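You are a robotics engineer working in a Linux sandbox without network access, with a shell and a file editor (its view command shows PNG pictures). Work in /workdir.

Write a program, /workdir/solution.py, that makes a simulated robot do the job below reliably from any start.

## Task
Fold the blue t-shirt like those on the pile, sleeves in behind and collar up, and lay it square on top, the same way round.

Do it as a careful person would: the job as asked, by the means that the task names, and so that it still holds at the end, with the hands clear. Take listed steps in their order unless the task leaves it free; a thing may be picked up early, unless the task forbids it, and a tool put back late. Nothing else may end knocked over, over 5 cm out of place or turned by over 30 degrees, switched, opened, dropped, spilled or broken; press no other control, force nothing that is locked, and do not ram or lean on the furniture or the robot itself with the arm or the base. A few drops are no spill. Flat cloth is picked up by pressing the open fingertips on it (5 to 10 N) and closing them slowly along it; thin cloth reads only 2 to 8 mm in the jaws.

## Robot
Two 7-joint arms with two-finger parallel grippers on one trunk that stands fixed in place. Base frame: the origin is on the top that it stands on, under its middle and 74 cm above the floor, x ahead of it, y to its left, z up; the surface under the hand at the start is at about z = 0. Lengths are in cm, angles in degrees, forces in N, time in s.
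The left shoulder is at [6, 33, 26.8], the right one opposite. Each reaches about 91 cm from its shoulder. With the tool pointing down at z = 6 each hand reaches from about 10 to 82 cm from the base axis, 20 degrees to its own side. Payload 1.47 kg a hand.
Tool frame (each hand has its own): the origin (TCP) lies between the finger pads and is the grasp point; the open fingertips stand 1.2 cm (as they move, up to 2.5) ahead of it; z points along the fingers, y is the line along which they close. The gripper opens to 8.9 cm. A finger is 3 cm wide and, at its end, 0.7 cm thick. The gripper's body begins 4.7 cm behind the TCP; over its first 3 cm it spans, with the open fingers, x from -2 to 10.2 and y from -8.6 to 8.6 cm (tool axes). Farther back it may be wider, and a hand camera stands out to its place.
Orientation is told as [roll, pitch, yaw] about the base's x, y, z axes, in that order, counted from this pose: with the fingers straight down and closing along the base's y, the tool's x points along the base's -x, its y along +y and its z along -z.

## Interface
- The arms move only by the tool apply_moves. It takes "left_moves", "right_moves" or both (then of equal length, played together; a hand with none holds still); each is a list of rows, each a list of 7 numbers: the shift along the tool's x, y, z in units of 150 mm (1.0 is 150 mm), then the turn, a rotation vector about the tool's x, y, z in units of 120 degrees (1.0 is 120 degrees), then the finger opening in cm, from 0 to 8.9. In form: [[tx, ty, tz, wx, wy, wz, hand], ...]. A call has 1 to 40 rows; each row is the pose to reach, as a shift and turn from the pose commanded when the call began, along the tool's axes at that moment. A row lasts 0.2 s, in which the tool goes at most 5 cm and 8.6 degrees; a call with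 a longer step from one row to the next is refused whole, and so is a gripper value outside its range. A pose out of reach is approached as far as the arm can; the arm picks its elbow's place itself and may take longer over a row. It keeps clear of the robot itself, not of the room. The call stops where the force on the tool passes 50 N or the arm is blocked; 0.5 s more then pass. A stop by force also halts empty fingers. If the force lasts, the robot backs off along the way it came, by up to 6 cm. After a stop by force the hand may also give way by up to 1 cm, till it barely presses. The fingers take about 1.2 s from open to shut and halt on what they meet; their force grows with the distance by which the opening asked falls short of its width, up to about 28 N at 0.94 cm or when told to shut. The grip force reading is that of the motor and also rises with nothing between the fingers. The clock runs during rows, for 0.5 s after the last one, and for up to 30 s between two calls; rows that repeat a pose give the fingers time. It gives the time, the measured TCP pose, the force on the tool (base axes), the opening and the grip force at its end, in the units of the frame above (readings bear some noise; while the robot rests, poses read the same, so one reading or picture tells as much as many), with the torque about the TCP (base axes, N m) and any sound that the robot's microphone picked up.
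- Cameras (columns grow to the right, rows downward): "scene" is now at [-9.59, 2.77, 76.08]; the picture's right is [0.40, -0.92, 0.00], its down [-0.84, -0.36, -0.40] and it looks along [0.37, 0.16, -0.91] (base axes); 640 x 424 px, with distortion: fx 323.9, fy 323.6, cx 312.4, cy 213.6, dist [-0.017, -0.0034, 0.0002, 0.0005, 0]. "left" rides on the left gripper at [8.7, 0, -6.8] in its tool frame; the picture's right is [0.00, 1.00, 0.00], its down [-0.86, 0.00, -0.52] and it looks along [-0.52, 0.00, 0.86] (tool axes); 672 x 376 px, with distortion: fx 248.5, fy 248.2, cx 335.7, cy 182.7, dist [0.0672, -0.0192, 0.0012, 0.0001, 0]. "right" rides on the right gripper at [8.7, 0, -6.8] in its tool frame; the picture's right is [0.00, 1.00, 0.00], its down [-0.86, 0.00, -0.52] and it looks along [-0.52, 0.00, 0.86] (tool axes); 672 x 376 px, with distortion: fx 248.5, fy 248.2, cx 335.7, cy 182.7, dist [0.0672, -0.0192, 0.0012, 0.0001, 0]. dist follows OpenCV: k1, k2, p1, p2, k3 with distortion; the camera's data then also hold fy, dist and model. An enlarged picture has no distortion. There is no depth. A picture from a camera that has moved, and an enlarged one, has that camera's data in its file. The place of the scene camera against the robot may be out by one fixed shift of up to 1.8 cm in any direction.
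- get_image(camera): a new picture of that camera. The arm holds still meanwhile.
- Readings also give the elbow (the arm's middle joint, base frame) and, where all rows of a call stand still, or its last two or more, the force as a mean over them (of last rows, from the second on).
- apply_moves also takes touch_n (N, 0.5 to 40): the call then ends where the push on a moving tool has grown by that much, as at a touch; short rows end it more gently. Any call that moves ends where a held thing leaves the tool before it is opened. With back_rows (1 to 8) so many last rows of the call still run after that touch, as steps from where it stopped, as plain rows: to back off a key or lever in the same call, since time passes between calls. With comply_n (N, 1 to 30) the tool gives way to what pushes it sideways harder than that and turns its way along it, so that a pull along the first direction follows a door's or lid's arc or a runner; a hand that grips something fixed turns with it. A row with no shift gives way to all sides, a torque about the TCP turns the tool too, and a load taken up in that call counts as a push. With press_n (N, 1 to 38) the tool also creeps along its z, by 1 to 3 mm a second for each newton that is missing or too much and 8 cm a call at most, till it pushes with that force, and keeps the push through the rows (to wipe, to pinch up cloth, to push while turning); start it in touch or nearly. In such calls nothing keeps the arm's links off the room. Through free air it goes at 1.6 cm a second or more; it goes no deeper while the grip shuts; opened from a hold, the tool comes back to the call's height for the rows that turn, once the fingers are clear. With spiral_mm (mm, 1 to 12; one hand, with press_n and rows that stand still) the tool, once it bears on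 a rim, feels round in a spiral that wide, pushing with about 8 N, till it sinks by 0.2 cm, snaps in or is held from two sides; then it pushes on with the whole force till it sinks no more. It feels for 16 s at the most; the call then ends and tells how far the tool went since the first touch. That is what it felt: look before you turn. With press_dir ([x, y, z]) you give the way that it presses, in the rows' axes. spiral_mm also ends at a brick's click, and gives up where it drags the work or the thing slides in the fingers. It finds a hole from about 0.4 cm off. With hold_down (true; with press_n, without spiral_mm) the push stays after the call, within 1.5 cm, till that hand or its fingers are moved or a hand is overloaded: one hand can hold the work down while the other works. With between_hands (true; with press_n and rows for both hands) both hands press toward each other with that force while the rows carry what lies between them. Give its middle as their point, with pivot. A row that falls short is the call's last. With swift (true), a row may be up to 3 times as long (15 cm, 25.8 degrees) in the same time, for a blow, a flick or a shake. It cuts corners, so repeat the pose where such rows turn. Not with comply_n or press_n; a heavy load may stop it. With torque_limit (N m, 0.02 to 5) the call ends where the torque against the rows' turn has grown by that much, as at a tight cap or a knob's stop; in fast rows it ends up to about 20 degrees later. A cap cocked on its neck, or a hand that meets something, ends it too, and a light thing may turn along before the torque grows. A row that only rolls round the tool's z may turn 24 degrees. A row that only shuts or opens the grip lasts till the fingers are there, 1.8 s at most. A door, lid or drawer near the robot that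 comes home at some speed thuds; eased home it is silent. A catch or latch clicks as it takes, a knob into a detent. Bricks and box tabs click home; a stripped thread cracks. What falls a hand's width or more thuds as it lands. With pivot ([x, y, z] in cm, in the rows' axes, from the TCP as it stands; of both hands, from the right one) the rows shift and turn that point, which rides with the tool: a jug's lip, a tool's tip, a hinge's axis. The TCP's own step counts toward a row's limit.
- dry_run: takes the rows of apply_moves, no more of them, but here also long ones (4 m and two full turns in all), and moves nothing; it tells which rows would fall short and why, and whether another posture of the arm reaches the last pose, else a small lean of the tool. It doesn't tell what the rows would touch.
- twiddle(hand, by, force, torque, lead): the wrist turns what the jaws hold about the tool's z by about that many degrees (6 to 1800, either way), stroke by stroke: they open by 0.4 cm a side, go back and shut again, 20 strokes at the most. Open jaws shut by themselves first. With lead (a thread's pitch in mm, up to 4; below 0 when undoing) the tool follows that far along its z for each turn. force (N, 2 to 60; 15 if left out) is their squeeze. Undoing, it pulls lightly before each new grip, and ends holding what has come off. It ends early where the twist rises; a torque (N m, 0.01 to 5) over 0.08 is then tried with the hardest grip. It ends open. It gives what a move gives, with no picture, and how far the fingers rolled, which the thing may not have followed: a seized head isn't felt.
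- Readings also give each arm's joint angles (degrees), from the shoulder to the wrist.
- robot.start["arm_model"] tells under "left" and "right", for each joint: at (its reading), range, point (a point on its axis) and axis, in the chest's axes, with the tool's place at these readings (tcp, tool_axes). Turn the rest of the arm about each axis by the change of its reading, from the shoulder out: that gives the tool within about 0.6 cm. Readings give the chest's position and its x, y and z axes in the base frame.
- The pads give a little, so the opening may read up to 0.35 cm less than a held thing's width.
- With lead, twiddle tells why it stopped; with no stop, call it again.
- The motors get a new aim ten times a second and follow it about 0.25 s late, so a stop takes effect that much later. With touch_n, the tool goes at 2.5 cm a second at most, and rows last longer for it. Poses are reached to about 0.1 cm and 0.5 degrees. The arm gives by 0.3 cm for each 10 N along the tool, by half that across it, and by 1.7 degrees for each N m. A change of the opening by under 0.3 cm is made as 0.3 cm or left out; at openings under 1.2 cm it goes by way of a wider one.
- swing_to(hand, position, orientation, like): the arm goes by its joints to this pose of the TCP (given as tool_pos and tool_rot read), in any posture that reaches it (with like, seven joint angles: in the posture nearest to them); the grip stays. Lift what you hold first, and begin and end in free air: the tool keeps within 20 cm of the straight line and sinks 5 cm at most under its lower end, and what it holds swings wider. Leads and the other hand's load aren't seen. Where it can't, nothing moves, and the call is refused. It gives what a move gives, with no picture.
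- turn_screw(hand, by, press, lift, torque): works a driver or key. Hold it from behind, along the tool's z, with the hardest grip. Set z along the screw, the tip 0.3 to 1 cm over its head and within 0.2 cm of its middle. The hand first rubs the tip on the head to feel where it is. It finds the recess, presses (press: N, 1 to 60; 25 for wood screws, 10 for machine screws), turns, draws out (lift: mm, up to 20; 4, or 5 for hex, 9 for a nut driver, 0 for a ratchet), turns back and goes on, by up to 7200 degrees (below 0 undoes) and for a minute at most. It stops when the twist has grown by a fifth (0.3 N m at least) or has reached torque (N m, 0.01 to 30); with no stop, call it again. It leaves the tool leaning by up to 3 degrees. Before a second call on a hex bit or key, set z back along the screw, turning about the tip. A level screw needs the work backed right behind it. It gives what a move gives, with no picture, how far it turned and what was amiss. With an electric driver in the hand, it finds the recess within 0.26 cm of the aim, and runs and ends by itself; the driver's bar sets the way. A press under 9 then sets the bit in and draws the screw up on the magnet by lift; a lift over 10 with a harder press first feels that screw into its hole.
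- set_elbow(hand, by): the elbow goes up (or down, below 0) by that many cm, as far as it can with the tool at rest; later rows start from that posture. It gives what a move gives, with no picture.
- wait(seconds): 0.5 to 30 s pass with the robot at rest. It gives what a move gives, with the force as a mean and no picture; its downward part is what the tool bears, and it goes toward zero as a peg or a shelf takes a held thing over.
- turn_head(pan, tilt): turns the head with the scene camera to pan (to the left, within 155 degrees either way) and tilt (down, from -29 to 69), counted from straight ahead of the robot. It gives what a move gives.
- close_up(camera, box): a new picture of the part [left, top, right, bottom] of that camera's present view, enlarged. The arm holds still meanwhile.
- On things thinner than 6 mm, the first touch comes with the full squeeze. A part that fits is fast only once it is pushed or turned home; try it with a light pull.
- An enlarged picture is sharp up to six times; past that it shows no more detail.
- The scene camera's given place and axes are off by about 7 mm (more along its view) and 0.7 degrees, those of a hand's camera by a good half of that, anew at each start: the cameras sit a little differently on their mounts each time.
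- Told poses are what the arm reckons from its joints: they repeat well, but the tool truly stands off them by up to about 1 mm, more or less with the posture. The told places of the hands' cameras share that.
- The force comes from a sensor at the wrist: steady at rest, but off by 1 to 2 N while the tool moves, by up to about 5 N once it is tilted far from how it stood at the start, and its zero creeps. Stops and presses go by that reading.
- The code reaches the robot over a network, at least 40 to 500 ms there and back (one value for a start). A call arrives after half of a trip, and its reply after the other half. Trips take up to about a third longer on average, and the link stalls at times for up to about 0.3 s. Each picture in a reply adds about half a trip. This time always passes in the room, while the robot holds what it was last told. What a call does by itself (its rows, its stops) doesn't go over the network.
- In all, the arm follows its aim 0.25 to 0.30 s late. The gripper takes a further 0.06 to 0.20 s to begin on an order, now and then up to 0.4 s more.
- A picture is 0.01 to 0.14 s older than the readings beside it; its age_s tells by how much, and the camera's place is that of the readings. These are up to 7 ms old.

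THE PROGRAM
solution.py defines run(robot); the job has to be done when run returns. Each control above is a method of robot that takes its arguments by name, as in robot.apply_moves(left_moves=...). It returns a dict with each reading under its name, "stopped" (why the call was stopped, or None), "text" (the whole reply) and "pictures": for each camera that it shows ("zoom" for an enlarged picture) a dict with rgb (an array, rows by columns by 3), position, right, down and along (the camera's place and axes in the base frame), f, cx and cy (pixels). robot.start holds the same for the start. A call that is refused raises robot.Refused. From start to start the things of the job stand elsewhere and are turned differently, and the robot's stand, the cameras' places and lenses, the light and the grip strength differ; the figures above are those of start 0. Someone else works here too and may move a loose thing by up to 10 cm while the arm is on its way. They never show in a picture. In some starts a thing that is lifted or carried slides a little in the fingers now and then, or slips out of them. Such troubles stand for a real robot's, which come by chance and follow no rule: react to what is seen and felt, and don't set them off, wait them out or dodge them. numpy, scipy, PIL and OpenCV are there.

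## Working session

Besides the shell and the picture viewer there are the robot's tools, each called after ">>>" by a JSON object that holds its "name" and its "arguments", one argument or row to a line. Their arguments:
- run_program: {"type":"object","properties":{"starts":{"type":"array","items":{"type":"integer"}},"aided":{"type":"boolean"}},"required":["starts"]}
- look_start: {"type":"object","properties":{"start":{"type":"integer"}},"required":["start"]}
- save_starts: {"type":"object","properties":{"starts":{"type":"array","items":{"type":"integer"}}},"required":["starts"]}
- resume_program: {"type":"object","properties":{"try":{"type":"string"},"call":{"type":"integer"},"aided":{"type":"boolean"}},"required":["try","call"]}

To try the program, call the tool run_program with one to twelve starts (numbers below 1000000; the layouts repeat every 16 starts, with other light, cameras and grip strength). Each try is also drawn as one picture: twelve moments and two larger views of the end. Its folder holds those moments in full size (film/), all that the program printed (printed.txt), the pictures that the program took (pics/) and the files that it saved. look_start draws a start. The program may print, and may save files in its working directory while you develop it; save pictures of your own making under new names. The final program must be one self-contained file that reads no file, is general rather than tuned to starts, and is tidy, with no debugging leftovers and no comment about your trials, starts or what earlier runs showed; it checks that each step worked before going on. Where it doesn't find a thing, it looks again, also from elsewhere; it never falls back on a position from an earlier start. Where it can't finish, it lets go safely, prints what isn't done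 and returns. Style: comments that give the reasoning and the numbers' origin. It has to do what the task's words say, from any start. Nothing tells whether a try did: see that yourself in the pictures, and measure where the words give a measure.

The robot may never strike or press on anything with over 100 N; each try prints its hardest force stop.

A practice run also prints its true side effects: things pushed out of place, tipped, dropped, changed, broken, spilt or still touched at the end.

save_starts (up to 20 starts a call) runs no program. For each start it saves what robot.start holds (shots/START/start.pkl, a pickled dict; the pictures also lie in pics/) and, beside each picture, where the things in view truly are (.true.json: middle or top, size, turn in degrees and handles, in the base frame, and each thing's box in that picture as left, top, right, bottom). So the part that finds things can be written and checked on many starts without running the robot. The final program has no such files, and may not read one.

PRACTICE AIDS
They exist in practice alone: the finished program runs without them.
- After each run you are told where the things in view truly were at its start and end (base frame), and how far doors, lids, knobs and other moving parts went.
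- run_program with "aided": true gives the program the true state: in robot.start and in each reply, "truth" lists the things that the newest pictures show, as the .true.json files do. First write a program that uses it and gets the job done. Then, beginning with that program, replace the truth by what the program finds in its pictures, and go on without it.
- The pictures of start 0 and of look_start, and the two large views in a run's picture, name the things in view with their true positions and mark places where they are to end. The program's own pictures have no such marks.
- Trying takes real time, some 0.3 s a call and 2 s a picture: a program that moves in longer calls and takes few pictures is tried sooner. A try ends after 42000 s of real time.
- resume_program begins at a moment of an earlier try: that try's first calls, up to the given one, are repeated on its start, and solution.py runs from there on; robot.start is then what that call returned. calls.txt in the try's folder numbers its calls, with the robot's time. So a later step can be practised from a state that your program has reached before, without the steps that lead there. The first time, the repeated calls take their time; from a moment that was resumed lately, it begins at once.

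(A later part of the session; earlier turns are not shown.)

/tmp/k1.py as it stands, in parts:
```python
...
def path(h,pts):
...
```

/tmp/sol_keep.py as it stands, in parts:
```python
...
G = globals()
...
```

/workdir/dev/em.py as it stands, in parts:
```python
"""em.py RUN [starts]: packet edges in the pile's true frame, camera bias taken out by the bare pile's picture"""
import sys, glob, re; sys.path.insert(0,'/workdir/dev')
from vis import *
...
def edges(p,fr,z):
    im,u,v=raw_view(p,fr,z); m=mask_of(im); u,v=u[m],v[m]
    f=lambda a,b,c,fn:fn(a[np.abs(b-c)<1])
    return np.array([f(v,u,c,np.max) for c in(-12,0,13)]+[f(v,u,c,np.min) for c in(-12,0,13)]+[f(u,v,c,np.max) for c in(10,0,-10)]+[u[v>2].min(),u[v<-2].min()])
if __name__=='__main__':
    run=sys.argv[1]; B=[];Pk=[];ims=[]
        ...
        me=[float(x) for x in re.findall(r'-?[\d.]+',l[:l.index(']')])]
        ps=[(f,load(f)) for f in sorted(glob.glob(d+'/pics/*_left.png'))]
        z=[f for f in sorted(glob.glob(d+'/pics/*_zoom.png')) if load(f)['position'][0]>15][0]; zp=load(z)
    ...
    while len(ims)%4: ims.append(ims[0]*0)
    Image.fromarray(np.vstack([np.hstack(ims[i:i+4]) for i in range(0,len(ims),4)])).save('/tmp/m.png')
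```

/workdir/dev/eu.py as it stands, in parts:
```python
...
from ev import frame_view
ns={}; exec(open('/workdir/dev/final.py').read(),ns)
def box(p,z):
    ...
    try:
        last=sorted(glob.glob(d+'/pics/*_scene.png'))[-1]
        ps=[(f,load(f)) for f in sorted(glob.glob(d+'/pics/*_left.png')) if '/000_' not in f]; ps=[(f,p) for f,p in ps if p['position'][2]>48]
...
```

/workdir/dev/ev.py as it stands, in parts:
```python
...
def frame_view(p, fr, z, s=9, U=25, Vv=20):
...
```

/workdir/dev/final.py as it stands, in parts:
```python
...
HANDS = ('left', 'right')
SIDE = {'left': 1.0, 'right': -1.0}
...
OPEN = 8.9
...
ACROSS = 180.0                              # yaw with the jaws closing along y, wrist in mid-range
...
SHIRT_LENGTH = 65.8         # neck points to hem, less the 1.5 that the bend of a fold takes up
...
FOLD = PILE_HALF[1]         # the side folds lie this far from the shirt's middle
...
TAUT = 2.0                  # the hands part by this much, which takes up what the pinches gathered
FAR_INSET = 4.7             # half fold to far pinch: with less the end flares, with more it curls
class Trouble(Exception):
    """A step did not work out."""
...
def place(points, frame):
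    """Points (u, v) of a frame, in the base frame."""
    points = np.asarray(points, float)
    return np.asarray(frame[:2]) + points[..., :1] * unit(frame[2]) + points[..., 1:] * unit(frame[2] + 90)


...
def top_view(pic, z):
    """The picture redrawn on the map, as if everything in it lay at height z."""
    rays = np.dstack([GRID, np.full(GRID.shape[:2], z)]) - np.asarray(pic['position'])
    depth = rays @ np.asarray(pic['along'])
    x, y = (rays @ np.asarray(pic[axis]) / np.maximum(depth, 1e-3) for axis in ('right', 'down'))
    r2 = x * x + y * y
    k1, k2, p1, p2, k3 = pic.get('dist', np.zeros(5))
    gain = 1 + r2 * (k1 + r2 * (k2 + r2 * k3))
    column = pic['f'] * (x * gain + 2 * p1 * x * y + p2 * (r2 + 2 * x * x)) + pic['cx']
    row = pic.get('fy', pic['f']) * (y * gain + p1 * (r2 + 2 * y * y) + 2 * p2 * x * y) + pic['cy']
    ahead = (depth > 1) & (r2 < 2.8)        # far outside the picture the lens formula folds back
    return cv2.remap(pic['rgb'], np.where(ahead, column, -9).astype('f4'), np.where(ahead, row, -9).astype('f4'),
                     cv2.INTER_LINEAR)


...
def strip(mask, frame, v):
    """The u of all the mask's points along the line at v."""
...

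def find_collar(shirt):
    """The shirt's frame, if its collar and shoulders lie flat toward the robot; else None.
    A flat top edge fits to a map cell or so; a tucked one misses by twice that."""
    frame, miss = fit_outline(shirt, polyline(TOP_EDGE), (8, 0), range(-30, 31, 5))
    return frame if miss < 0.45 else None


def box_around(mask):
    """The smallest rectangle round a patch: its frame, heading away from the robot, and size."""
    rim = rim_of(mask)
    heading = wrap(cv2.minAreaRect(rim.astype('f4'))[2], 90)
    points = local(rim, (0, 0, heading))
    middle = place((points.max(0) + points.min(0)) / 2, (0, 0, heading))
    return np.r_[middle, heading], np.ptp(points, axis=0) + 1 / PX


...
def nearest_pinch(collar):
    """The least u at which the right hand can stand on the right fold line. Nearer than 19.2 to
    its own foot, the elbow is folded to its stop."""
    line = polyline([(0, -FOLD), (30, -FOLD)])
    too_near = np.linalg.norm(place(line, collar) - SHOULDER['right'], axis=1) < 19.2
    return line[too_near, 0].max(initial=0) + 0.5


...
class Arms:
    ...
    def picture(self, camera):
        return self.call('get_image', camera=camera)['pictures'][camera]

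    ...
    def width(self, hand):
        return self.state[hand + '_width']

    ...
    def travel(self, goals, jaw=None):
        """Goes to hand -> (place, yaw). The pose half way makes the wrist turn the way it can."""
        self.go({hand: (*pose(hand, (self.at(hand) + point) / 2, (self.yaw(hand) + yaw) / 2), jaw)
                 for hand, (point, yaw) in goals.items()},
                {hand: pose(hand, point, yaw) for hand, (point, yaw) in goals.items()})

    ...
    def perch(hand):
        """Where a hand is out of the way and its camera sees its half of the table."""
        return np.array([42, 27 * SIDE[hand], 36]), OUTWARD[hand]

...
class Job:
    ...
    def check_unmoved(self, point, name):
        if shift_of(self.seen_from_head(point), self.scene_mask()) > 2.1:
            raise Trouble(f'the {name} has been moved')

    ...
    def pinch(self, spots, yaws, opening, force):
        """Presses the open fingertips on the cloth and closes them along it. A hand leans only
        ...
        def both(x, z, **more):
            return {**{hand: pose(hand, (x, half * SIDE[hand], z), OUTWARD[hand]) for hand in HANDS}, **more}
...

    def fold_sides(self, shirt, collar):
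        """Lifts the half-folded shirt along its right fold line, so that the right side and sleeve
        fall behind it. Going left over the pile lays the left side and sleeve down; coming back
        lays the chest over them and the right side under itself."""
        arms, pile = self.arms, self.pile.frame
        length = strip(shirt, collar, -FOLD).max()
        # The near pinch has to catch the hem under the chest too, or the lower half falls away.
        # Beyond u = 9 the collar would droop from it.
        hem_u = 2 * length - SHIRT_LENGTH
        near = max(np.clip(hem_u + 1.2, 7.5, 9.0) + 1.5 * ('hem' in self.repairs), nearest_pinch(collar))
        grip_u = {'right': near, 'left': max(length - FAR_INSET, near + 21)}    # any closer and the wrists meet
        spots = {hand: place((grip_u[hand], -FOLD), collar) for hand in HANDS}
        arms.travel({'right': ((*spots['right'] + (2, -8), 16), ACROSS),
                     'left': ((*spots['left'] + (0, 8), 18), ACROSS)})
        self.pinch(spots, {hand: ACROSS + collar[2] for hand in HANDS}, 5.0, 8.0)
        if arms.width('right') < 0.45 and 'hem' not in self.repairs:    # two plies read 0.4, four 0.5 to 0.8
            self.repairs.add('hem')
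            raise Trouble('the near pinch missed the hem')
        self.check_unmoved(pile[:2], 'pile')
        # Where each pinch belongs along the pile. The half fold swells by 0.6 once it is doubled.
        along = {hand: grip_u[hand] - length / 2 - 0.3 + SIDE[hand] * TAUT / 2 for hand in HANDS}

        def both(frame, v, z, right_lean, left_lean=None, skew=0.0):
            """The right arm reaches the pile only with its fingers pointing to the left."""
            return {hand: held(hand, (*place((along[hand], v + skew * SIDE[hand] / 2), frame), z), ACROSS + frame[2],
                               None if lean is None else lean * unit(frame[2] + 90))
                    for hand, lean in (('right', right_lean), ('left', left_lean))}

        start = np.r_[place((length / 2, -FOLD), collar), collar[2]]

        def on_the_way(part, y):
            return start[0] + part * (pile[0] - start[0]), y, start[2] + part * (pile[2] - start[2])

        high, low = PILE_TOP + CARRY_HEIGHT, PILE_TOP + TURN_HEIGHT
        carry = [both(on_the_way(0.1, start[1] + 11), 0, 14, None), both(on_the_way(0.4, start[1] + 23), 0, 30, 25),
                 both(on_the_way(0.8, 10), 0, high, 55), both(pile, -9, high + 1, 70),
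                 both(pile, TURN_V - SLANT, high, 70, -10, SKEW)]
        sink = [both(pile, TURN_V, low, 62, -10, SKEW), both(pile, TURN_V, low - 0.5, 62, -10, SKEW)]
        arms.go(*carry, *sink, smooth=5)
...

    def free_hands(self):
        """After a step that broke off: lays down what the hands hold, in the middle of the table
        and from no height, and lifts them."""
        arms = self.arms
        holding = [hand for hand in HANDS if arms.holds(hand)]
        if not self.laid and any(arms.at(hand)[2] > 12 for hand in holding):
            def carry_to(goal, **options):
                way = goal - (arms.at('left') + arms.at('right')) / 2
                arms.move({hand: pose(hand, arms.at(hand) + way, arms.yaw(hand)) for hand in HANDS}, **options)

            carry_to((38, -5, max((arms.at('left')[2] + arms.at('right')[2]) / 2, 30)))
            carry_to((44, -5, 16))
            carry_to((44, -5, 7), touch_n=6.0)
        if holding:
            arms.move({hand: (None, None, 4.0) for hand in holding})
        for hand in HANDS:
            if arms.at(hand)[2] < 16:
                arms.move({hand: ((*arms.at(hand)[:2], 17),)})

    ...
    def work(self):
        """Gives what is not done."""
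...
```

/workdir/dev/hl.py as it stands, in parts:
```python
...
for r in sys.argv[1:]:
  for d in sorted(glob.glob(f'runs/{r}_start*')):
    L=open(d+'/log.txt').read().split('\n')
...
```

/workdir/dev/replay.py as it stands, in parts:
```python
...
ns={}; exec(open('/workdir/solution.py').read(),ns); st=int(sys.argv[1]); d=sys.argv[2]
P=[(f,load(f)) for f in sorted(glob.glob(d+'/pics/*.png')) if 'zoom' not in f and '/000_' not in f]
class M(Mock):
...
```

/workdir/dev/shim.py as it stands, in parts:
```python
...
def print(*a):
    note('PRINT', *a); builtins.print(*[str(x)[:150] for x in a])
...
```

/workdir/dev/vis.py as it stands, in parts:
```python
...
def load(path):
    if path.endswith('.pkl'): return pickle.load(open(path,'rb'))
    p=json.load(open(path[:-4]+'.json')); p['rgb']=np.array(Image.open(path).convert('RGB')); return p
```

```bash
cd /workdir; cat > dev/feat.py <<'EOF'
"""feat.py RUNS: half-fold features against packet edges"""
import sys, glob, pickle, os; sys.path.insert(0,'/workdir/dev')
from vis import *
from em import edges
from multiprocessing import Pool
ns={}; exec(open('/workdir/dev/final.py').read(),ns); G=ns['GRID']
def box(p,z):
    blue=ns['blue_in'](p,z); c=np.array(p['position'][:2])
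    f=ns['patches'](blue&(G[...,1]>c[1]-36),neck=1.0); f.sort(key=lambda m:np.linalg.norm(G[m].mean(0)-c))
    return ns['box_around'](f[0])[0]
def centred(p,z):
    fr=box(p,z); fr[:2]-=0.45*ns['unit'](fr[2])
    for _ in range(2):
        b=edges(p,fr,z-0.3); fr[:2]=ns['place'](((np.mean(b[6:9])-17.7+np.mean(b[9:])+17.4)/2,np.mean(b[:6])),fr)
    return fr
def one(d):
    try:
        last=sorted(glob.glob(d+'/pics/*_scene.png'))[-1]
        ps=[(f,load(f)) for f in sorted(glob.glob(d+'/pics/*_left.png')) if '/000_' not in f]
        hi=[(f,p) for f,p in ps if p['position'][2]>48]
        pk=[p for f,p in hi if f>last][0]; bare=[p for f,p in hi if f<last and np.dot(p['right'],pk['right'])>.9][-1]
        if np.linalg.norm(np.subtract(pk['position'],bare['position']))>5: return None
        fr=centred(bare,3.5); e=edges(pk,fr,5.5)
        sv=[f for f,p in ps if abs(p['position'][2]-42.8)<1 and f<last]; f=sv[-1]; n=int(f.split('/')[-1][:3])
        l,r=ns['blue_in'](load(f),.7),ns['blue_in'](load(d+'/pics/%03d_right.png'%(n+1)),.7)
        sh=ns['patches'](np.where(G[...,1]>0,l,r)&(ns['local'](G,fr)[...,1]<-16.5))[0]; c=ns['find_collar'](sh)
        P=ns['local'](G[sh],c); L=[ns['strip'](sh,c,v).max() for v in (-20,-14.3,0,14.3,20)]
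        end=P[(P[:,0]>min(L)-4)&(P[:,0]<min(L)-2),1]; tip=P[P[:,1].argmax()]
        return d[5:],np.r_[L,end.max(),end.min(),tip,c,fr],e,len(sv)
    except Exception as x: return None
if __name__=='__main__':
    ds=[d for r in sys.argv[1:] for d in sorted(glob.glob(f'runs/{r}_start*'),key=lambda d:int(d.split('start')[1]))]
    R=[r for r in Pool(6).map(one,ds) if r]; pickle.dump(R,open('/tmp/feat.pkl','wb'))
    np.set_printoptions(precision=1,suppress=True,linewidth=220,floatmode='fixed')
    print('L(-20,-14,0,14,20) endL endR tip(u,v) collar pile | left n/m/f far l/m/r')
    for n,f,e,k in R: print(n.replace('_start',':'),k,f[:9],f[11],e[[0,1,2,6,7,8]])
EOF
nproc; python3 dev/feat.py 022 023 024 026 028 029 2>&1 | sed 's/\(\.[0-9]\)[0-9]\{3,\}/\1/g'
```

```text
2
L(-20,-14,0,14,20) endL endR tip(u,v) collar pile | left n/m/f far l/m/r
023:48 4 [ 36.9  37.2  37.6  35.5  35.3  23.5 -24.8  25.3  28.0] -1.5 [14.5 14.4 13.3 18.3 17.9 17.7]
023:49 6 [ 34.3  35.1  35.7  35.4  35.4  22.3 -21.5  25.1  25.2] -0.2 [14.9 14.5 13.3 20.8 19.6 18.4]
023:50 4 [ 35.5  35.8  36.6  36.5  36.8  26.2 -22.3  20.6  26.7] 0.4 [13.5 13.3 12.9 19.4 18.5 17.6]
023:51 4 [ 35.3  35.7  35.7  34.9  34.6  25.2 -21.8  25.6  29.6] -1.0 [13.7 13.4 12.7 17.4 17.1 16.6]
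023:52 4 [ 35.8  36.0  36.3  36.0  35.2  24.2 -23.1  25.5  27.6] -0.0 [14.6 14.1 12.6 19.9 18.8 18.6]
023:53 4 [ 34.6  35.1  35.9  35.0  35.0  24.4 -24.1  24.0  26.9] 0.1 [14.1 13.4 12.2 18.3 17.4 16.9]
023:55 4 [ 35.4  35.6  36.2  36.5  36.6  25.9 -23.1  25.1  29.2] 0.2 [14.7 13.9 12.7 18.2 17.3 17.5]
023:56 4 [ 34.7  35.4  35.9  35.3  35.3  23.3 -24.0  28.0  24.8] -0.2 [15.7 14.1 12.7 19.5 18.4 18.1]
023:57 4 [ 37.5  37.4  37.2  36.2  35.9  25.8 -22.5  25.0  27.7] -0.8 [13.2 11.8 12.9 17.1 17.5 18.4]
023:58 4 [ 35.9  36.1  35.9  34.7  34.3  24.7 -24.3  27.0  27.2] -0.8 [14.7 13.9 12.7 17.2 17.3 16.8]
024:60 4 [ 34.9  35.3  35.5  34.8  34.4  25.6 -23.5  25.0  29.2] -1.0 [13.9 13.2 12.4 18.3 17.6 17.2]
024:61 4 [ 34.1  35.9  36.6  35.7  34.9  24.0 -21.4  27.1  26.3] -2.4 [13.9 14.2 14.3 20.3 19.3 18.6]
024:62 4 [ 33.5  34.3  34.7  34.0  33.6  22.5 -24.0  24.7  30.3] 0.5 [14.5 14.3 13.1 18.8 17.6 17.5]
024:63 4 [ 36.3  36.7  37.0  35.8  35.5  22.8 -22.5  26.3  28.7] -0.8 [14.2 13.9 12.8 18.1 17.5 17.4]
024:64 4 [ 35.7  35.9  36.3  35.6  35.1  23.0 -24.2  27.6  26.0] 0.2 [14.2 14.4 13.2 18.7 17.8 17.8]
024:65 4 [ 33.7  34.4  34.9  34.2  34.2  23.0 -23.2  23.5  27.0] 0.1 [13.7 13.7 12.6 18.4 17.4 17.2]
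024:66 4 [ 35.6  36.0  36.2  35.3  35.0  22.9 -24.1  27.0  26.1] -0.4 [16.6 17.5 16.8 19.6 18.5 18.4]
024:67 4 [ 33.1  34.0  35.1  34.9  35.0  25.2 -23.1  26.9  25.9] -0.8 [14.2 13.2 12.6 19.9 18.1 17.3]
024:68 4 [ 35.3  35.8  36.5  36.2  36.0  24.0 -24.5  25.4  29.5] -0.1 [14.2 14.4 13.7 18.4 17.7 18.1]
024:70 5 [ 33.4  34.7  35.6  35.5  35.3  23.8 -22.4  20.1  28.9] 0.4 [12.8 12.8 12.6 19.1 17.8 17.6]
024:71 5 [ 34.3  34.7  34.2  33.7  33.8  23.4 -21.6  18.7  26.4] -1.0 [14.6 14.7 13.9 17.4 17.2 17.2]
026:72 4 [ 36.1  36.3  36.5  35.3  35.0  23.8 -23.7  25.8  29.9] -0.9 [13.7 14.1 13.2 18.6 18.4 18.5]
026:73 4 [ 35.6  36.1  36.6  36.2  36.2  23.7 -24.5  23.0  28.5] 0.1 [14.7 14.1 13.4 17.3 17.4 17.7]
026:74 4 [ 34.4  34.8  35.2  35.0  34.8  23.9 -24.1  25.9  27.3] 0.9 [14.2 13.7 12.4 18.4 17.6 17.2]
026:75 4 [ 34.9  35.3  36.4  36.1  36.2  25.1 -21.9  24.5  28.5] -1.3 [13.4 12.9 13.4 19.1 18.1 18.4]
026:76 4 [ 34.1  34.4  34.9  34.7  34.8  23.2 -22.5  26.3  26.2] 0.2 [14.5 14.5 13.2 18.8 18.3 17.6]
026:77 4 [ 34.9  35.1  35.6  35.1  35.0  23.9 -22.2  26.9  26.3] -0.9 [13.7 13.8 13.8 16.8 17.5 18.4]
026:78 4 [ 34.3  35.1  35.9  35.4  35.1  22.8 -23.4  23.9  24.3] 0.0 [14.8 14.6 13.6 19.6 18.6 17.8]
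026:79 4 [ 36.1  36.6  37.1  36.9  36.7  24.5 -24.5  24.4  27.0] 0.1 [14.1 14.4 14.1 19.4 18.9 19.1]
026:80 4 [ 36.4  36.3  37.2  36.3  36.3  24.4 -23.6  26.2  27.1] -0.4 [14.7 14.4 13.5 19.3 18.8 18.8]
026:81 5 [ 34.3  34.5  36.9  35.4  31.1  22.7 -23.9  23.0  23.1] 2.3 [13.8 13.5 12.9 17.4 17.5 17.1]
026:83 6 [ 34.4  35.7  37.4  37.1  35.9  22.5 -24.1  26.4  25.5] -2.1 [13.6 13.7 13.9 19.8 19.9 18.8]
028:84 4 [ 35.7  35.9  36.4  36.2  36.1  25.8 -23.5  25.8  28.0] -0.8 [14.1 12.8 12.5 17.5 17.1 17.1]
028:85 4 [ 35.1  35.6  35.9  35.4  35.4  25.6 -22.4  25.7  29.7] 0.1 [12.8 12.5 12.3 17.9 17.6 17.5]
028:86 4 [ 35.5  36.0  36.6  36.9  36.7  25.0 -22.7  24.2  28.1] 0.2 [13.5 13.4 13.2 19.4 18.9 18.9]
028:87 4 [ 36.1  36.6  36.6  35.5  35.3  23.2 -23.8  24.3  27.4] -0.1 [14.3 14.3 13.2 19.2 18.5 18.6]
028:88 4 [ 35.9  36.6  36.9  36.3  36.0  24.8 -23.2  25.7  30.0] -0.5 [13.3 13.4 13.3 18.9 18.1 17.8]
028:89 4 [ 33.8  34.3  35.0  34.2  33.7  22.2 -23.1  23.2  24.9] -0.0 [14.8 14.6 13.7 18.6 18.1 18.3]
028:90 4 [ 35.6  35.8  36.4  36.5  36.2  23.5 -24.5  25.4  26.7] -0.5 [14.2 14.2 13.1 17.9 17.6 17.9]
028:91 4 [ 36.4  36.9  37.0  35.9  35.8  24.3 -24.2  25.5  26.5] -0.5 [14.4 14.2 13.6 18.1 18.2 18.5]
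028:92 4 [ 35.3  35.8  36.4  36.2  36.2  25.5 -23.3  26.3  29.5] 0.3 [13.2 12.7 12.5 19.2 18.4 17.8]
028:93 4 [ 35.9  36.3  36.7  36.3  36.1  23.9 -23.6  25.2  25.8] -0.4 [13.3 13.7 12.6 18.2 18.5 18.1]
028:94 4 [ 34.7  35.5  36.5  37.3  37.4  24.2 -22.8  27.1  28.5] 0.1 [13.9 13.8 13.5 18.7 18.7 18.7]
028:95 5 [ 32.2  34.1  36.9  34.2  33.6  22.5 -24.8  25.0  28.3] 1.1 [13.6 13.3 13.1 17.2 17.3 16.9]
029:96 4 [ 33.6  35.1  35.5  35.3  34.6  22.2 -21.6  25.9  27.2] 0.3 [14.1 13.5 12.6 18.5 18.1 18.2]
029:97 4 [ 35.0  35.8  36.2  35.1  34.0  23.5 -23.3  24.7  28.4] -0.3 [13.6 13.9 16.1 16.8 17.7 17.8]
029:98 4 [ 36.5  36.7  37.0  36.7  36.4  22.7 -24.6  26.3  29.1] -0.4 [14.2 14.5 16.2 19.2 20.5 19.3]
029:99 4 [ 37.2  37.1  36.7  36.8  36.5  25.3 -22.5  24.7  26.8] -3.6 [13.6 13.6 13.4 18.4 18.2 18.8]
029:100 4 [ 36.7  37.0  36.9  37.0  36.7  22.9 -23.8  27.9  26.9] -0.4 [13.5 14.2 13.9 18.1 18.9 18.9]
029:101 4 [ 35.4  35.8  35.9  36.0  35.4  25.0 -21.0  26.1  25.1] -0.7 [13.5 13.1 12.6 18.8 18.4 18.7]
029:102 4 [ 35.5  35.9  36.6  36.1  35.8  25.2 -22.4  23.9  27.8] -0.9 [13.7 13.1 12.7 18.6 18.1 17.7]
029:103 4 [ 35.7  36.3  36.7  36.3  36.2  23.8 -24.4  24.7  28.4] 0.6 [14.5 14.5 13.9 18.9 18.6 18.8]
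029:104 4 [ 35.7  36.2  36.4  36.3  36.3  24.2 -24.3  26.0  28.6] -0.2 [14.3 14.2 13.3 19.5 18.4 18.2]
029:105 4 [ 36.1  36.2  36.6  35.7  35.7  24.3 -24.2  26.5  28.3] 0.4 [14.9 14.7 13.6 18.1 17.6 17.6]
029:106 4 [ 35.4  35.8  36.2  36.7  36.5  26.6 -20.9  23.9  27.8] 0.9 [13.8 13.4 13.1 19.5 18.7 18.3]
029:107 4 [ 34.7  35.2  36.0  36.4  36.2  23.5 -24.3  26.7  27.8] 0.3 [15.1 14.7 14.3 19.7 18.8 18.4]
```

```bash
cd /workdir; python3 - <<'EOF'
s=open('dev/final.py').read()
i=s.index("    def fold_sides(self, shirt, collar):"); j=s.index("    def free_hands(self):")
new='''    def fold_sides(self, shirt, collar):
        """Pinches the half-folded shirt at both ends of its right fold line and lays it on the pile."""
        arms = self.arms
        length = strip(shirt, collar, -FOLD).max()
        # The near pinch has to catch the hem under the chest too, or the lower half falls away.
        # Beyond u = 9 the collar would droop from it.
        hem_u = 2 * length - SHIRT_LENGTH
        near = max(np.clip(hem_u + 1.2, 7.5, 9.0) + 1.5 * ('hem' in self.repairs), nearest_pinch(collar))
        grip_u = {'right': near, 'left': max(length - FAR_INSET, near + 21)}    # any closer and the wrists meet
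        spots = {hand: place((grip_u[hand], -FOLD), collar) for hand in HANDS}
        arms.travel({'right': ((*spots['right'] + (2, -8), 16), ACROSS),
                     'left': ((*spots['left'] + (0, 8), 18), ACROSS)})
        self.pinch(spots, {hand: ACROSS + collar[2] for hand in HANDS}, 5.0, 8.0)
        if arms.width('right') < 0.45 and 'hem' not in self.repairs:    # two plies read 0.4, four 0.5 to 0.8
            self.repairs.add('hem')
            raise Trouble('the near pinch missed the hem')
        self.check_unmoved(self.pile.frame[:2], 'pile')
        # Where each pinch belongs along the pile. The half fold swells by 0.6 once it is doubled.
        along = {hand: grip_u[hand] - length / 2 - 0.3 + SIDE[hand] * TAUT / 2 for hand in HANDS}
        self.lay_on_pile(np.r_[place((length / 2, -FOLD), collar), collar[2]], along)

    def lay_on_pile(self, start, along):
        """Lifts the right fold line from the frame `start`, so that the right side and sleeve fall
        behind it. Going left over the pile lays the left side and sleeve down; coming back lays
        the chest over them and the right side under itself."""
        arms, pile = self.arms, self.pile.frame

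'''
old=s[i:j]; k=old.index("        def both(frame, v, z")
rest=old[k:].replace("        start = np.r_[place((length / 2, -FOLD), collar), collar[2]]\n\n","")
s=s[:i]+new+rest+s[j:]
open('dev/final.py','w').write(s)
EOF
cat > dev/args.py <<'EOF'
"""args.py RUNDIR...: replays the recorded pictures through the program to get the arguments of lay_on_pile"""
import sys, glob, numpy as np; sys.path.insert(0,'/workdir/dev')
from kin import *; from vis import load
for d in sys.argv[1:]:
    ns={}; exec(open('/workdir/dev/final.py').read(),ns)
    P=[f for f in sorted(glob.glob(d+'/pics/*.png')) if '/000_' not in f and 'zoom' not in f]
    class M(Mock):
        def get_image(s,camera):
            r=s.rep(); f=P.pop(0); assert camera in f,(camera,f); r['pictures']={camera:load(f)}; return r
    m=M(1,None,verbose=False); r0=m.rep
    def rep():
        r=r0()
        for h in('left','right'): r[h+'_width']=max(m.w[h],0.6)
        return r
    m.rep=rep
    def lay(self,start,along):
        calls=[l.split() for l in open(d+'/calls.txt')]; n=len([f for f in glob.glob(d+'/pics/*.png') if '/000_' not in f])-len(P)
        c=[c for c in calls if c[-1]=='get_image'][n-1]; prev=calls[calls.index(c)-1]
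        print('    %s: (%r, %r, %r),  # %s call %s'%(prev[1],np.round(start,3).tolist(),{k:round(float(v),3) for k,v in along.items()},np.round(self.pile.frame,3).tolist(),d,prev[0])); raise SystemExit
    ns['Job'].lay_on_pile=lay
    try: ns['Job'](m).work()
    except SystemExit: pass
EOF
python3 dev/args.py runs/029_start97 runs/029_start98 runs/029_start96 runs/029_start101; sed -n '/def lay_on_pile/,/def free_hands/p' dev/final.py
```

```text
    166.2: ([36.371, -23.417, -0.388], {'left': 13.886, 'right': -11.686}, [38.182, 35.707, 13.479]),  # runs/029_start97 call 63
    145.7: ([36.429, -23.584, -0.449], {'left': 14.328, 'right': -10.917}, [38.356, 35.912, 13.766]),  # runs/029_start98 call 63
    154.7: ([35.935, -24.316, 0.305], {'left': 13.571, 'right': -11.371}, [38.161, 35.696, 13.369]),  # runs/029_start96 call 65
    122.9: ([35.61, -24.589, -0.705], {'left': 13.902, 'right': -11.702}, [37.416, 35.756, 13.631]),  # runs/029_start101 call 55
    def lay_on_pile(self, start, along):
        """Lifts the right fold line from the frame `start`, so that the right side and sleeve fall
        behind it. Going left over the pile lays the left side and sleeve down; coming back lays
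        the chest over them and the right side under itself."""
        arms, pile = self.arms, self.pile.frame

        def both(frame, v, z, right_lean, left_lean=None, skew=0.0):
            """The right arm reaches the pile only with its fingers pointing to the left."""
            return {hand: held(hand, (*place((along[hand], v + skew * SIDE[hand] / 2), frame), z), ACROSS + frame[2],
                               None if lean is None else lean * unit(frame[2] + 90))
                    for hand, lean in (('right', right_lean), ('left', left_lean))}

        def on_the_way(part, y):
            return start[0] + part * (pile[0] - start[0]), y, start[2] + part * (pile[2] - start[2])

        high, low = PILE_TOP + CARRY_HEIGHT, PILE_TOP + TURN_HEIGHT
        carry = [both(on_the_way(0.1, start[1] + 11), 0, 14, None), both(on_the_way(0.4, start[1] + 23), 0, 30, 25),
                 both(on_the_way(0.8, 10), 0, high, 55), both(pile, -9, high + 1, 70),
                 both(pile, TURN_V - SLANT, high, 70, -10, SKEW)]
        sink = [both(pile, TURN_V, low, 62, -10, SKEW), both(pile, TURN_V, low - 0.5, 62, -10, SKEW)]
        arms.go(*carry, *sink, smooth=5)
        self.check_grip()
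        # Back with 2 cm of slack, so as not to drag the flap. The right fold bulges 1.5 beyond the
        # fingertips, and a little more at the shoulder, where the sleeve is under it.
        arms.go(both(pile, 2.0, PILE_TOP + 13.5, 48, 12, SKEW / 2),
                both(pile, -12.3, PILE_TOP + 1.7, 35, 35, -0.5), smooth=3)
        self.laid = True
        self.let_go(3.0)
        arms.park(['left'])     # the left arm first: it is in the right one's way
        arms.park()

    def free_hands(self):
```

```bash
cd /workdir; cat > dev/res.py <<'EOF'


# ---- dev: resumed lay-down only
CASES = {
    166.2: ([36.371, -23.417, -0.388], {'left': 13.886, 'right': -11.686}, [38.182, 35.707, 13.479]),  # 029_start97 call 63
    145.7: ([36.429, -23.584, -0.449], {'left': 14.328, 'right': -10.917}, [38.356, 35.912, 13.766]),  # 029_start98 call 63
    154.7: ([35.935, -24.316, 0.305], {'left': 13.571, 'right': -11.371}, [38.161, 35.696, 13.369]),  # 029_start96 call 65
    122.9: ([35.61, -24.589, -0.705], {'left': 13.902, 'right': -11.702}, [37.416, 35.756, 13.631]),  # 029_start101 call 55
}
def run(robot):
    J = Job(robot); A = J.arms; A.jaw = {h: 0.0 for h in HANDS}
    start, along, J.pile.frame = CASES[min(CASES, key=lambda t: abs(t - robot.start['time']))]
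    J.pile.frame = np.array(J.pile.frame); A.picture('scene')
    def look():
        for c in ('left', 'right', 'scene'): A.picture(c)
    J.check_grip = look
    A.park = lambda hands=HANDS: hands == HANDS and A.travel({'right': A.perch('right')}) or hands != HANDS and A.travel({'left': A.perch('left')}, OPEN)
    J.lay_on_pile(np.array(start), along)
    J.pile.look(J.pile.frame)
EOF
cat > dev/er.py <<'EOF'
"""er.py ORIG:RESUMED ... : packet of a resumed lay-down, in the frame from the original's bare pile; with the pictures at the turn"""
import sys, glob; sys.path.insert(0,'/workdir/dev')
from vis import *
from em import edges
from ev import frame_view
from feat import centred
np.set_printoptions(precision=1,suppress=True,linewidth=200,floatmode='fixed'); rows=[]
for r in sys.argv[1:]:
    r=glob.glob(f'runs/{r}_*')[0]; d='runs/029_start'+r.split('start')[1].split('_')[0]
    ls=sorted(glob.glob(r+'/pics/*_left.png')); pk=load(ls[-1]); last=sorted(glob.glob(d+'/pics/*_scene.png'))[-1]
    bare=[p for p in map(load,[f for f in sorted(glob.glob(d+'/pics/*_left.png')) if f<last]) if p['position'][2]>48 and np.dot(p['right'],pk['right'])>.9][-1]
    fr=centred(bare,3.5); print(r,edges(pk,fr,5.5)); im=frame_view(pk,fr,5.5); cv2.putText(im,r[5:],(5,18),0,.6,(255,255,255),2)
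    g=lambda f,box:cv2.resize((255*(load(f)['rgb'][box[1]:box[3],box[0]:box[2]]/255.)**.65).astype('u1'),(int(450*(box[2]-box[0])/(box[3]-box[1])),450),interpolation=cv2.INTER_CUBIC)
    rows.append(np.hstack([im,g(ls[-2],(170,0,510,300)),g(sorted(glob.glob(r+'/pics/*_right.png'))[-1],(100,0,560,376))]))
Image.fromarray(np.vstack(rows)).save('/tmp/m.png')
EOF
cat dev/final.py dev/res.py > solution.py
```

```text
(no output)
```

>>> {"name": "resume_program", "arguments": {
  "try": "029_start98",
  "call": 63,
  "aided": true
}}

```text
start 98: the program ran to its end; ended at 167 s after 11 calls; force stops 0; side effects: staff pile was pushed out of place; picture: runs/030_start98/film.png
truly, at the start (base frame, cm): blue t-shirt middle [31.8, 4.5, 0.8], its own corners (two of the hem, then the upper outer ends) [[49.5, -14.8, 1.6], [45.1, 21.0, 1.6], [15.7, 30.0, 0.3], [23.8, -10.1, 0.9]], the middle of its top edge [13.8, -1.4, 0.6], 55% lying open; folded blue t-shirt middle [23.0, 59.2, 2.9], turned 85.0 degrees; folded blue t-shirt middle [21.3, 59.6, 0.9], turned 83.0 degrees
truly, at the end (base frame, cm): blue t-shirt middle [40.5, 37.3, 5.2], its own corners (two of the hem, then the upper outer ends) [[29.5, 31.1, 4.3], [31.7, 35.4, 4.5], [36.3, 31.3, 4.0], [40.4, 31.6, 6.0]], the middle of its top edge [21.5, 31.8, 4.1], 31% lying open; folded blue t-shirt middle [37.9, 35.7, 2.9], turned 103.0 degrees; folded blue t-shirt middle [36.6, 35.2, 0.9], turned 101.0 degrees
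```

>>> {"name": "resume_program", "arguments": {
  "try": "029_start97",
  "call": 63,
  "aided": true
}}

```text
start 97: the program ran to its end; ended at 193 s after 11 calls; force stops 0; side effects: staff pile was pushed out of place; picture: runs/031_start97/film.png
truly, at the start (base frame, cm): blue t-shirt middle [27.6, -5.7, 0.8], its own corners (two of the hem, then the upper outer ends) [[46.4, -23.9, 1.6], [39.9, 11.5, 1.6], [10.1, 18.8, 0.3], [20.5, -20.8, 0.9]], the middle of its top edge [10.0, -12.7, 0.6], 55% lying open
truly, at the end (base frame, cm): blue t-shirt middle [39.5, 36.8, 5.5], its own corners (two of the hem, then the upper outer ends) [[29.6, 32.5, 4.2], [30.7, 37.8, 4.5], [36.5, 31.8, 4.0], [42.0, 28.9, 4.4]], the middle of its top edge [20.8, 32.1, 4.1], 30% lying open; folded blue t-shirt middle [37.6, 35.6, 2.9], turned 103.0 degrees; folded blue t-shirt middle [36.3, 35.1, 0.9], turned 100.0 degrees
```

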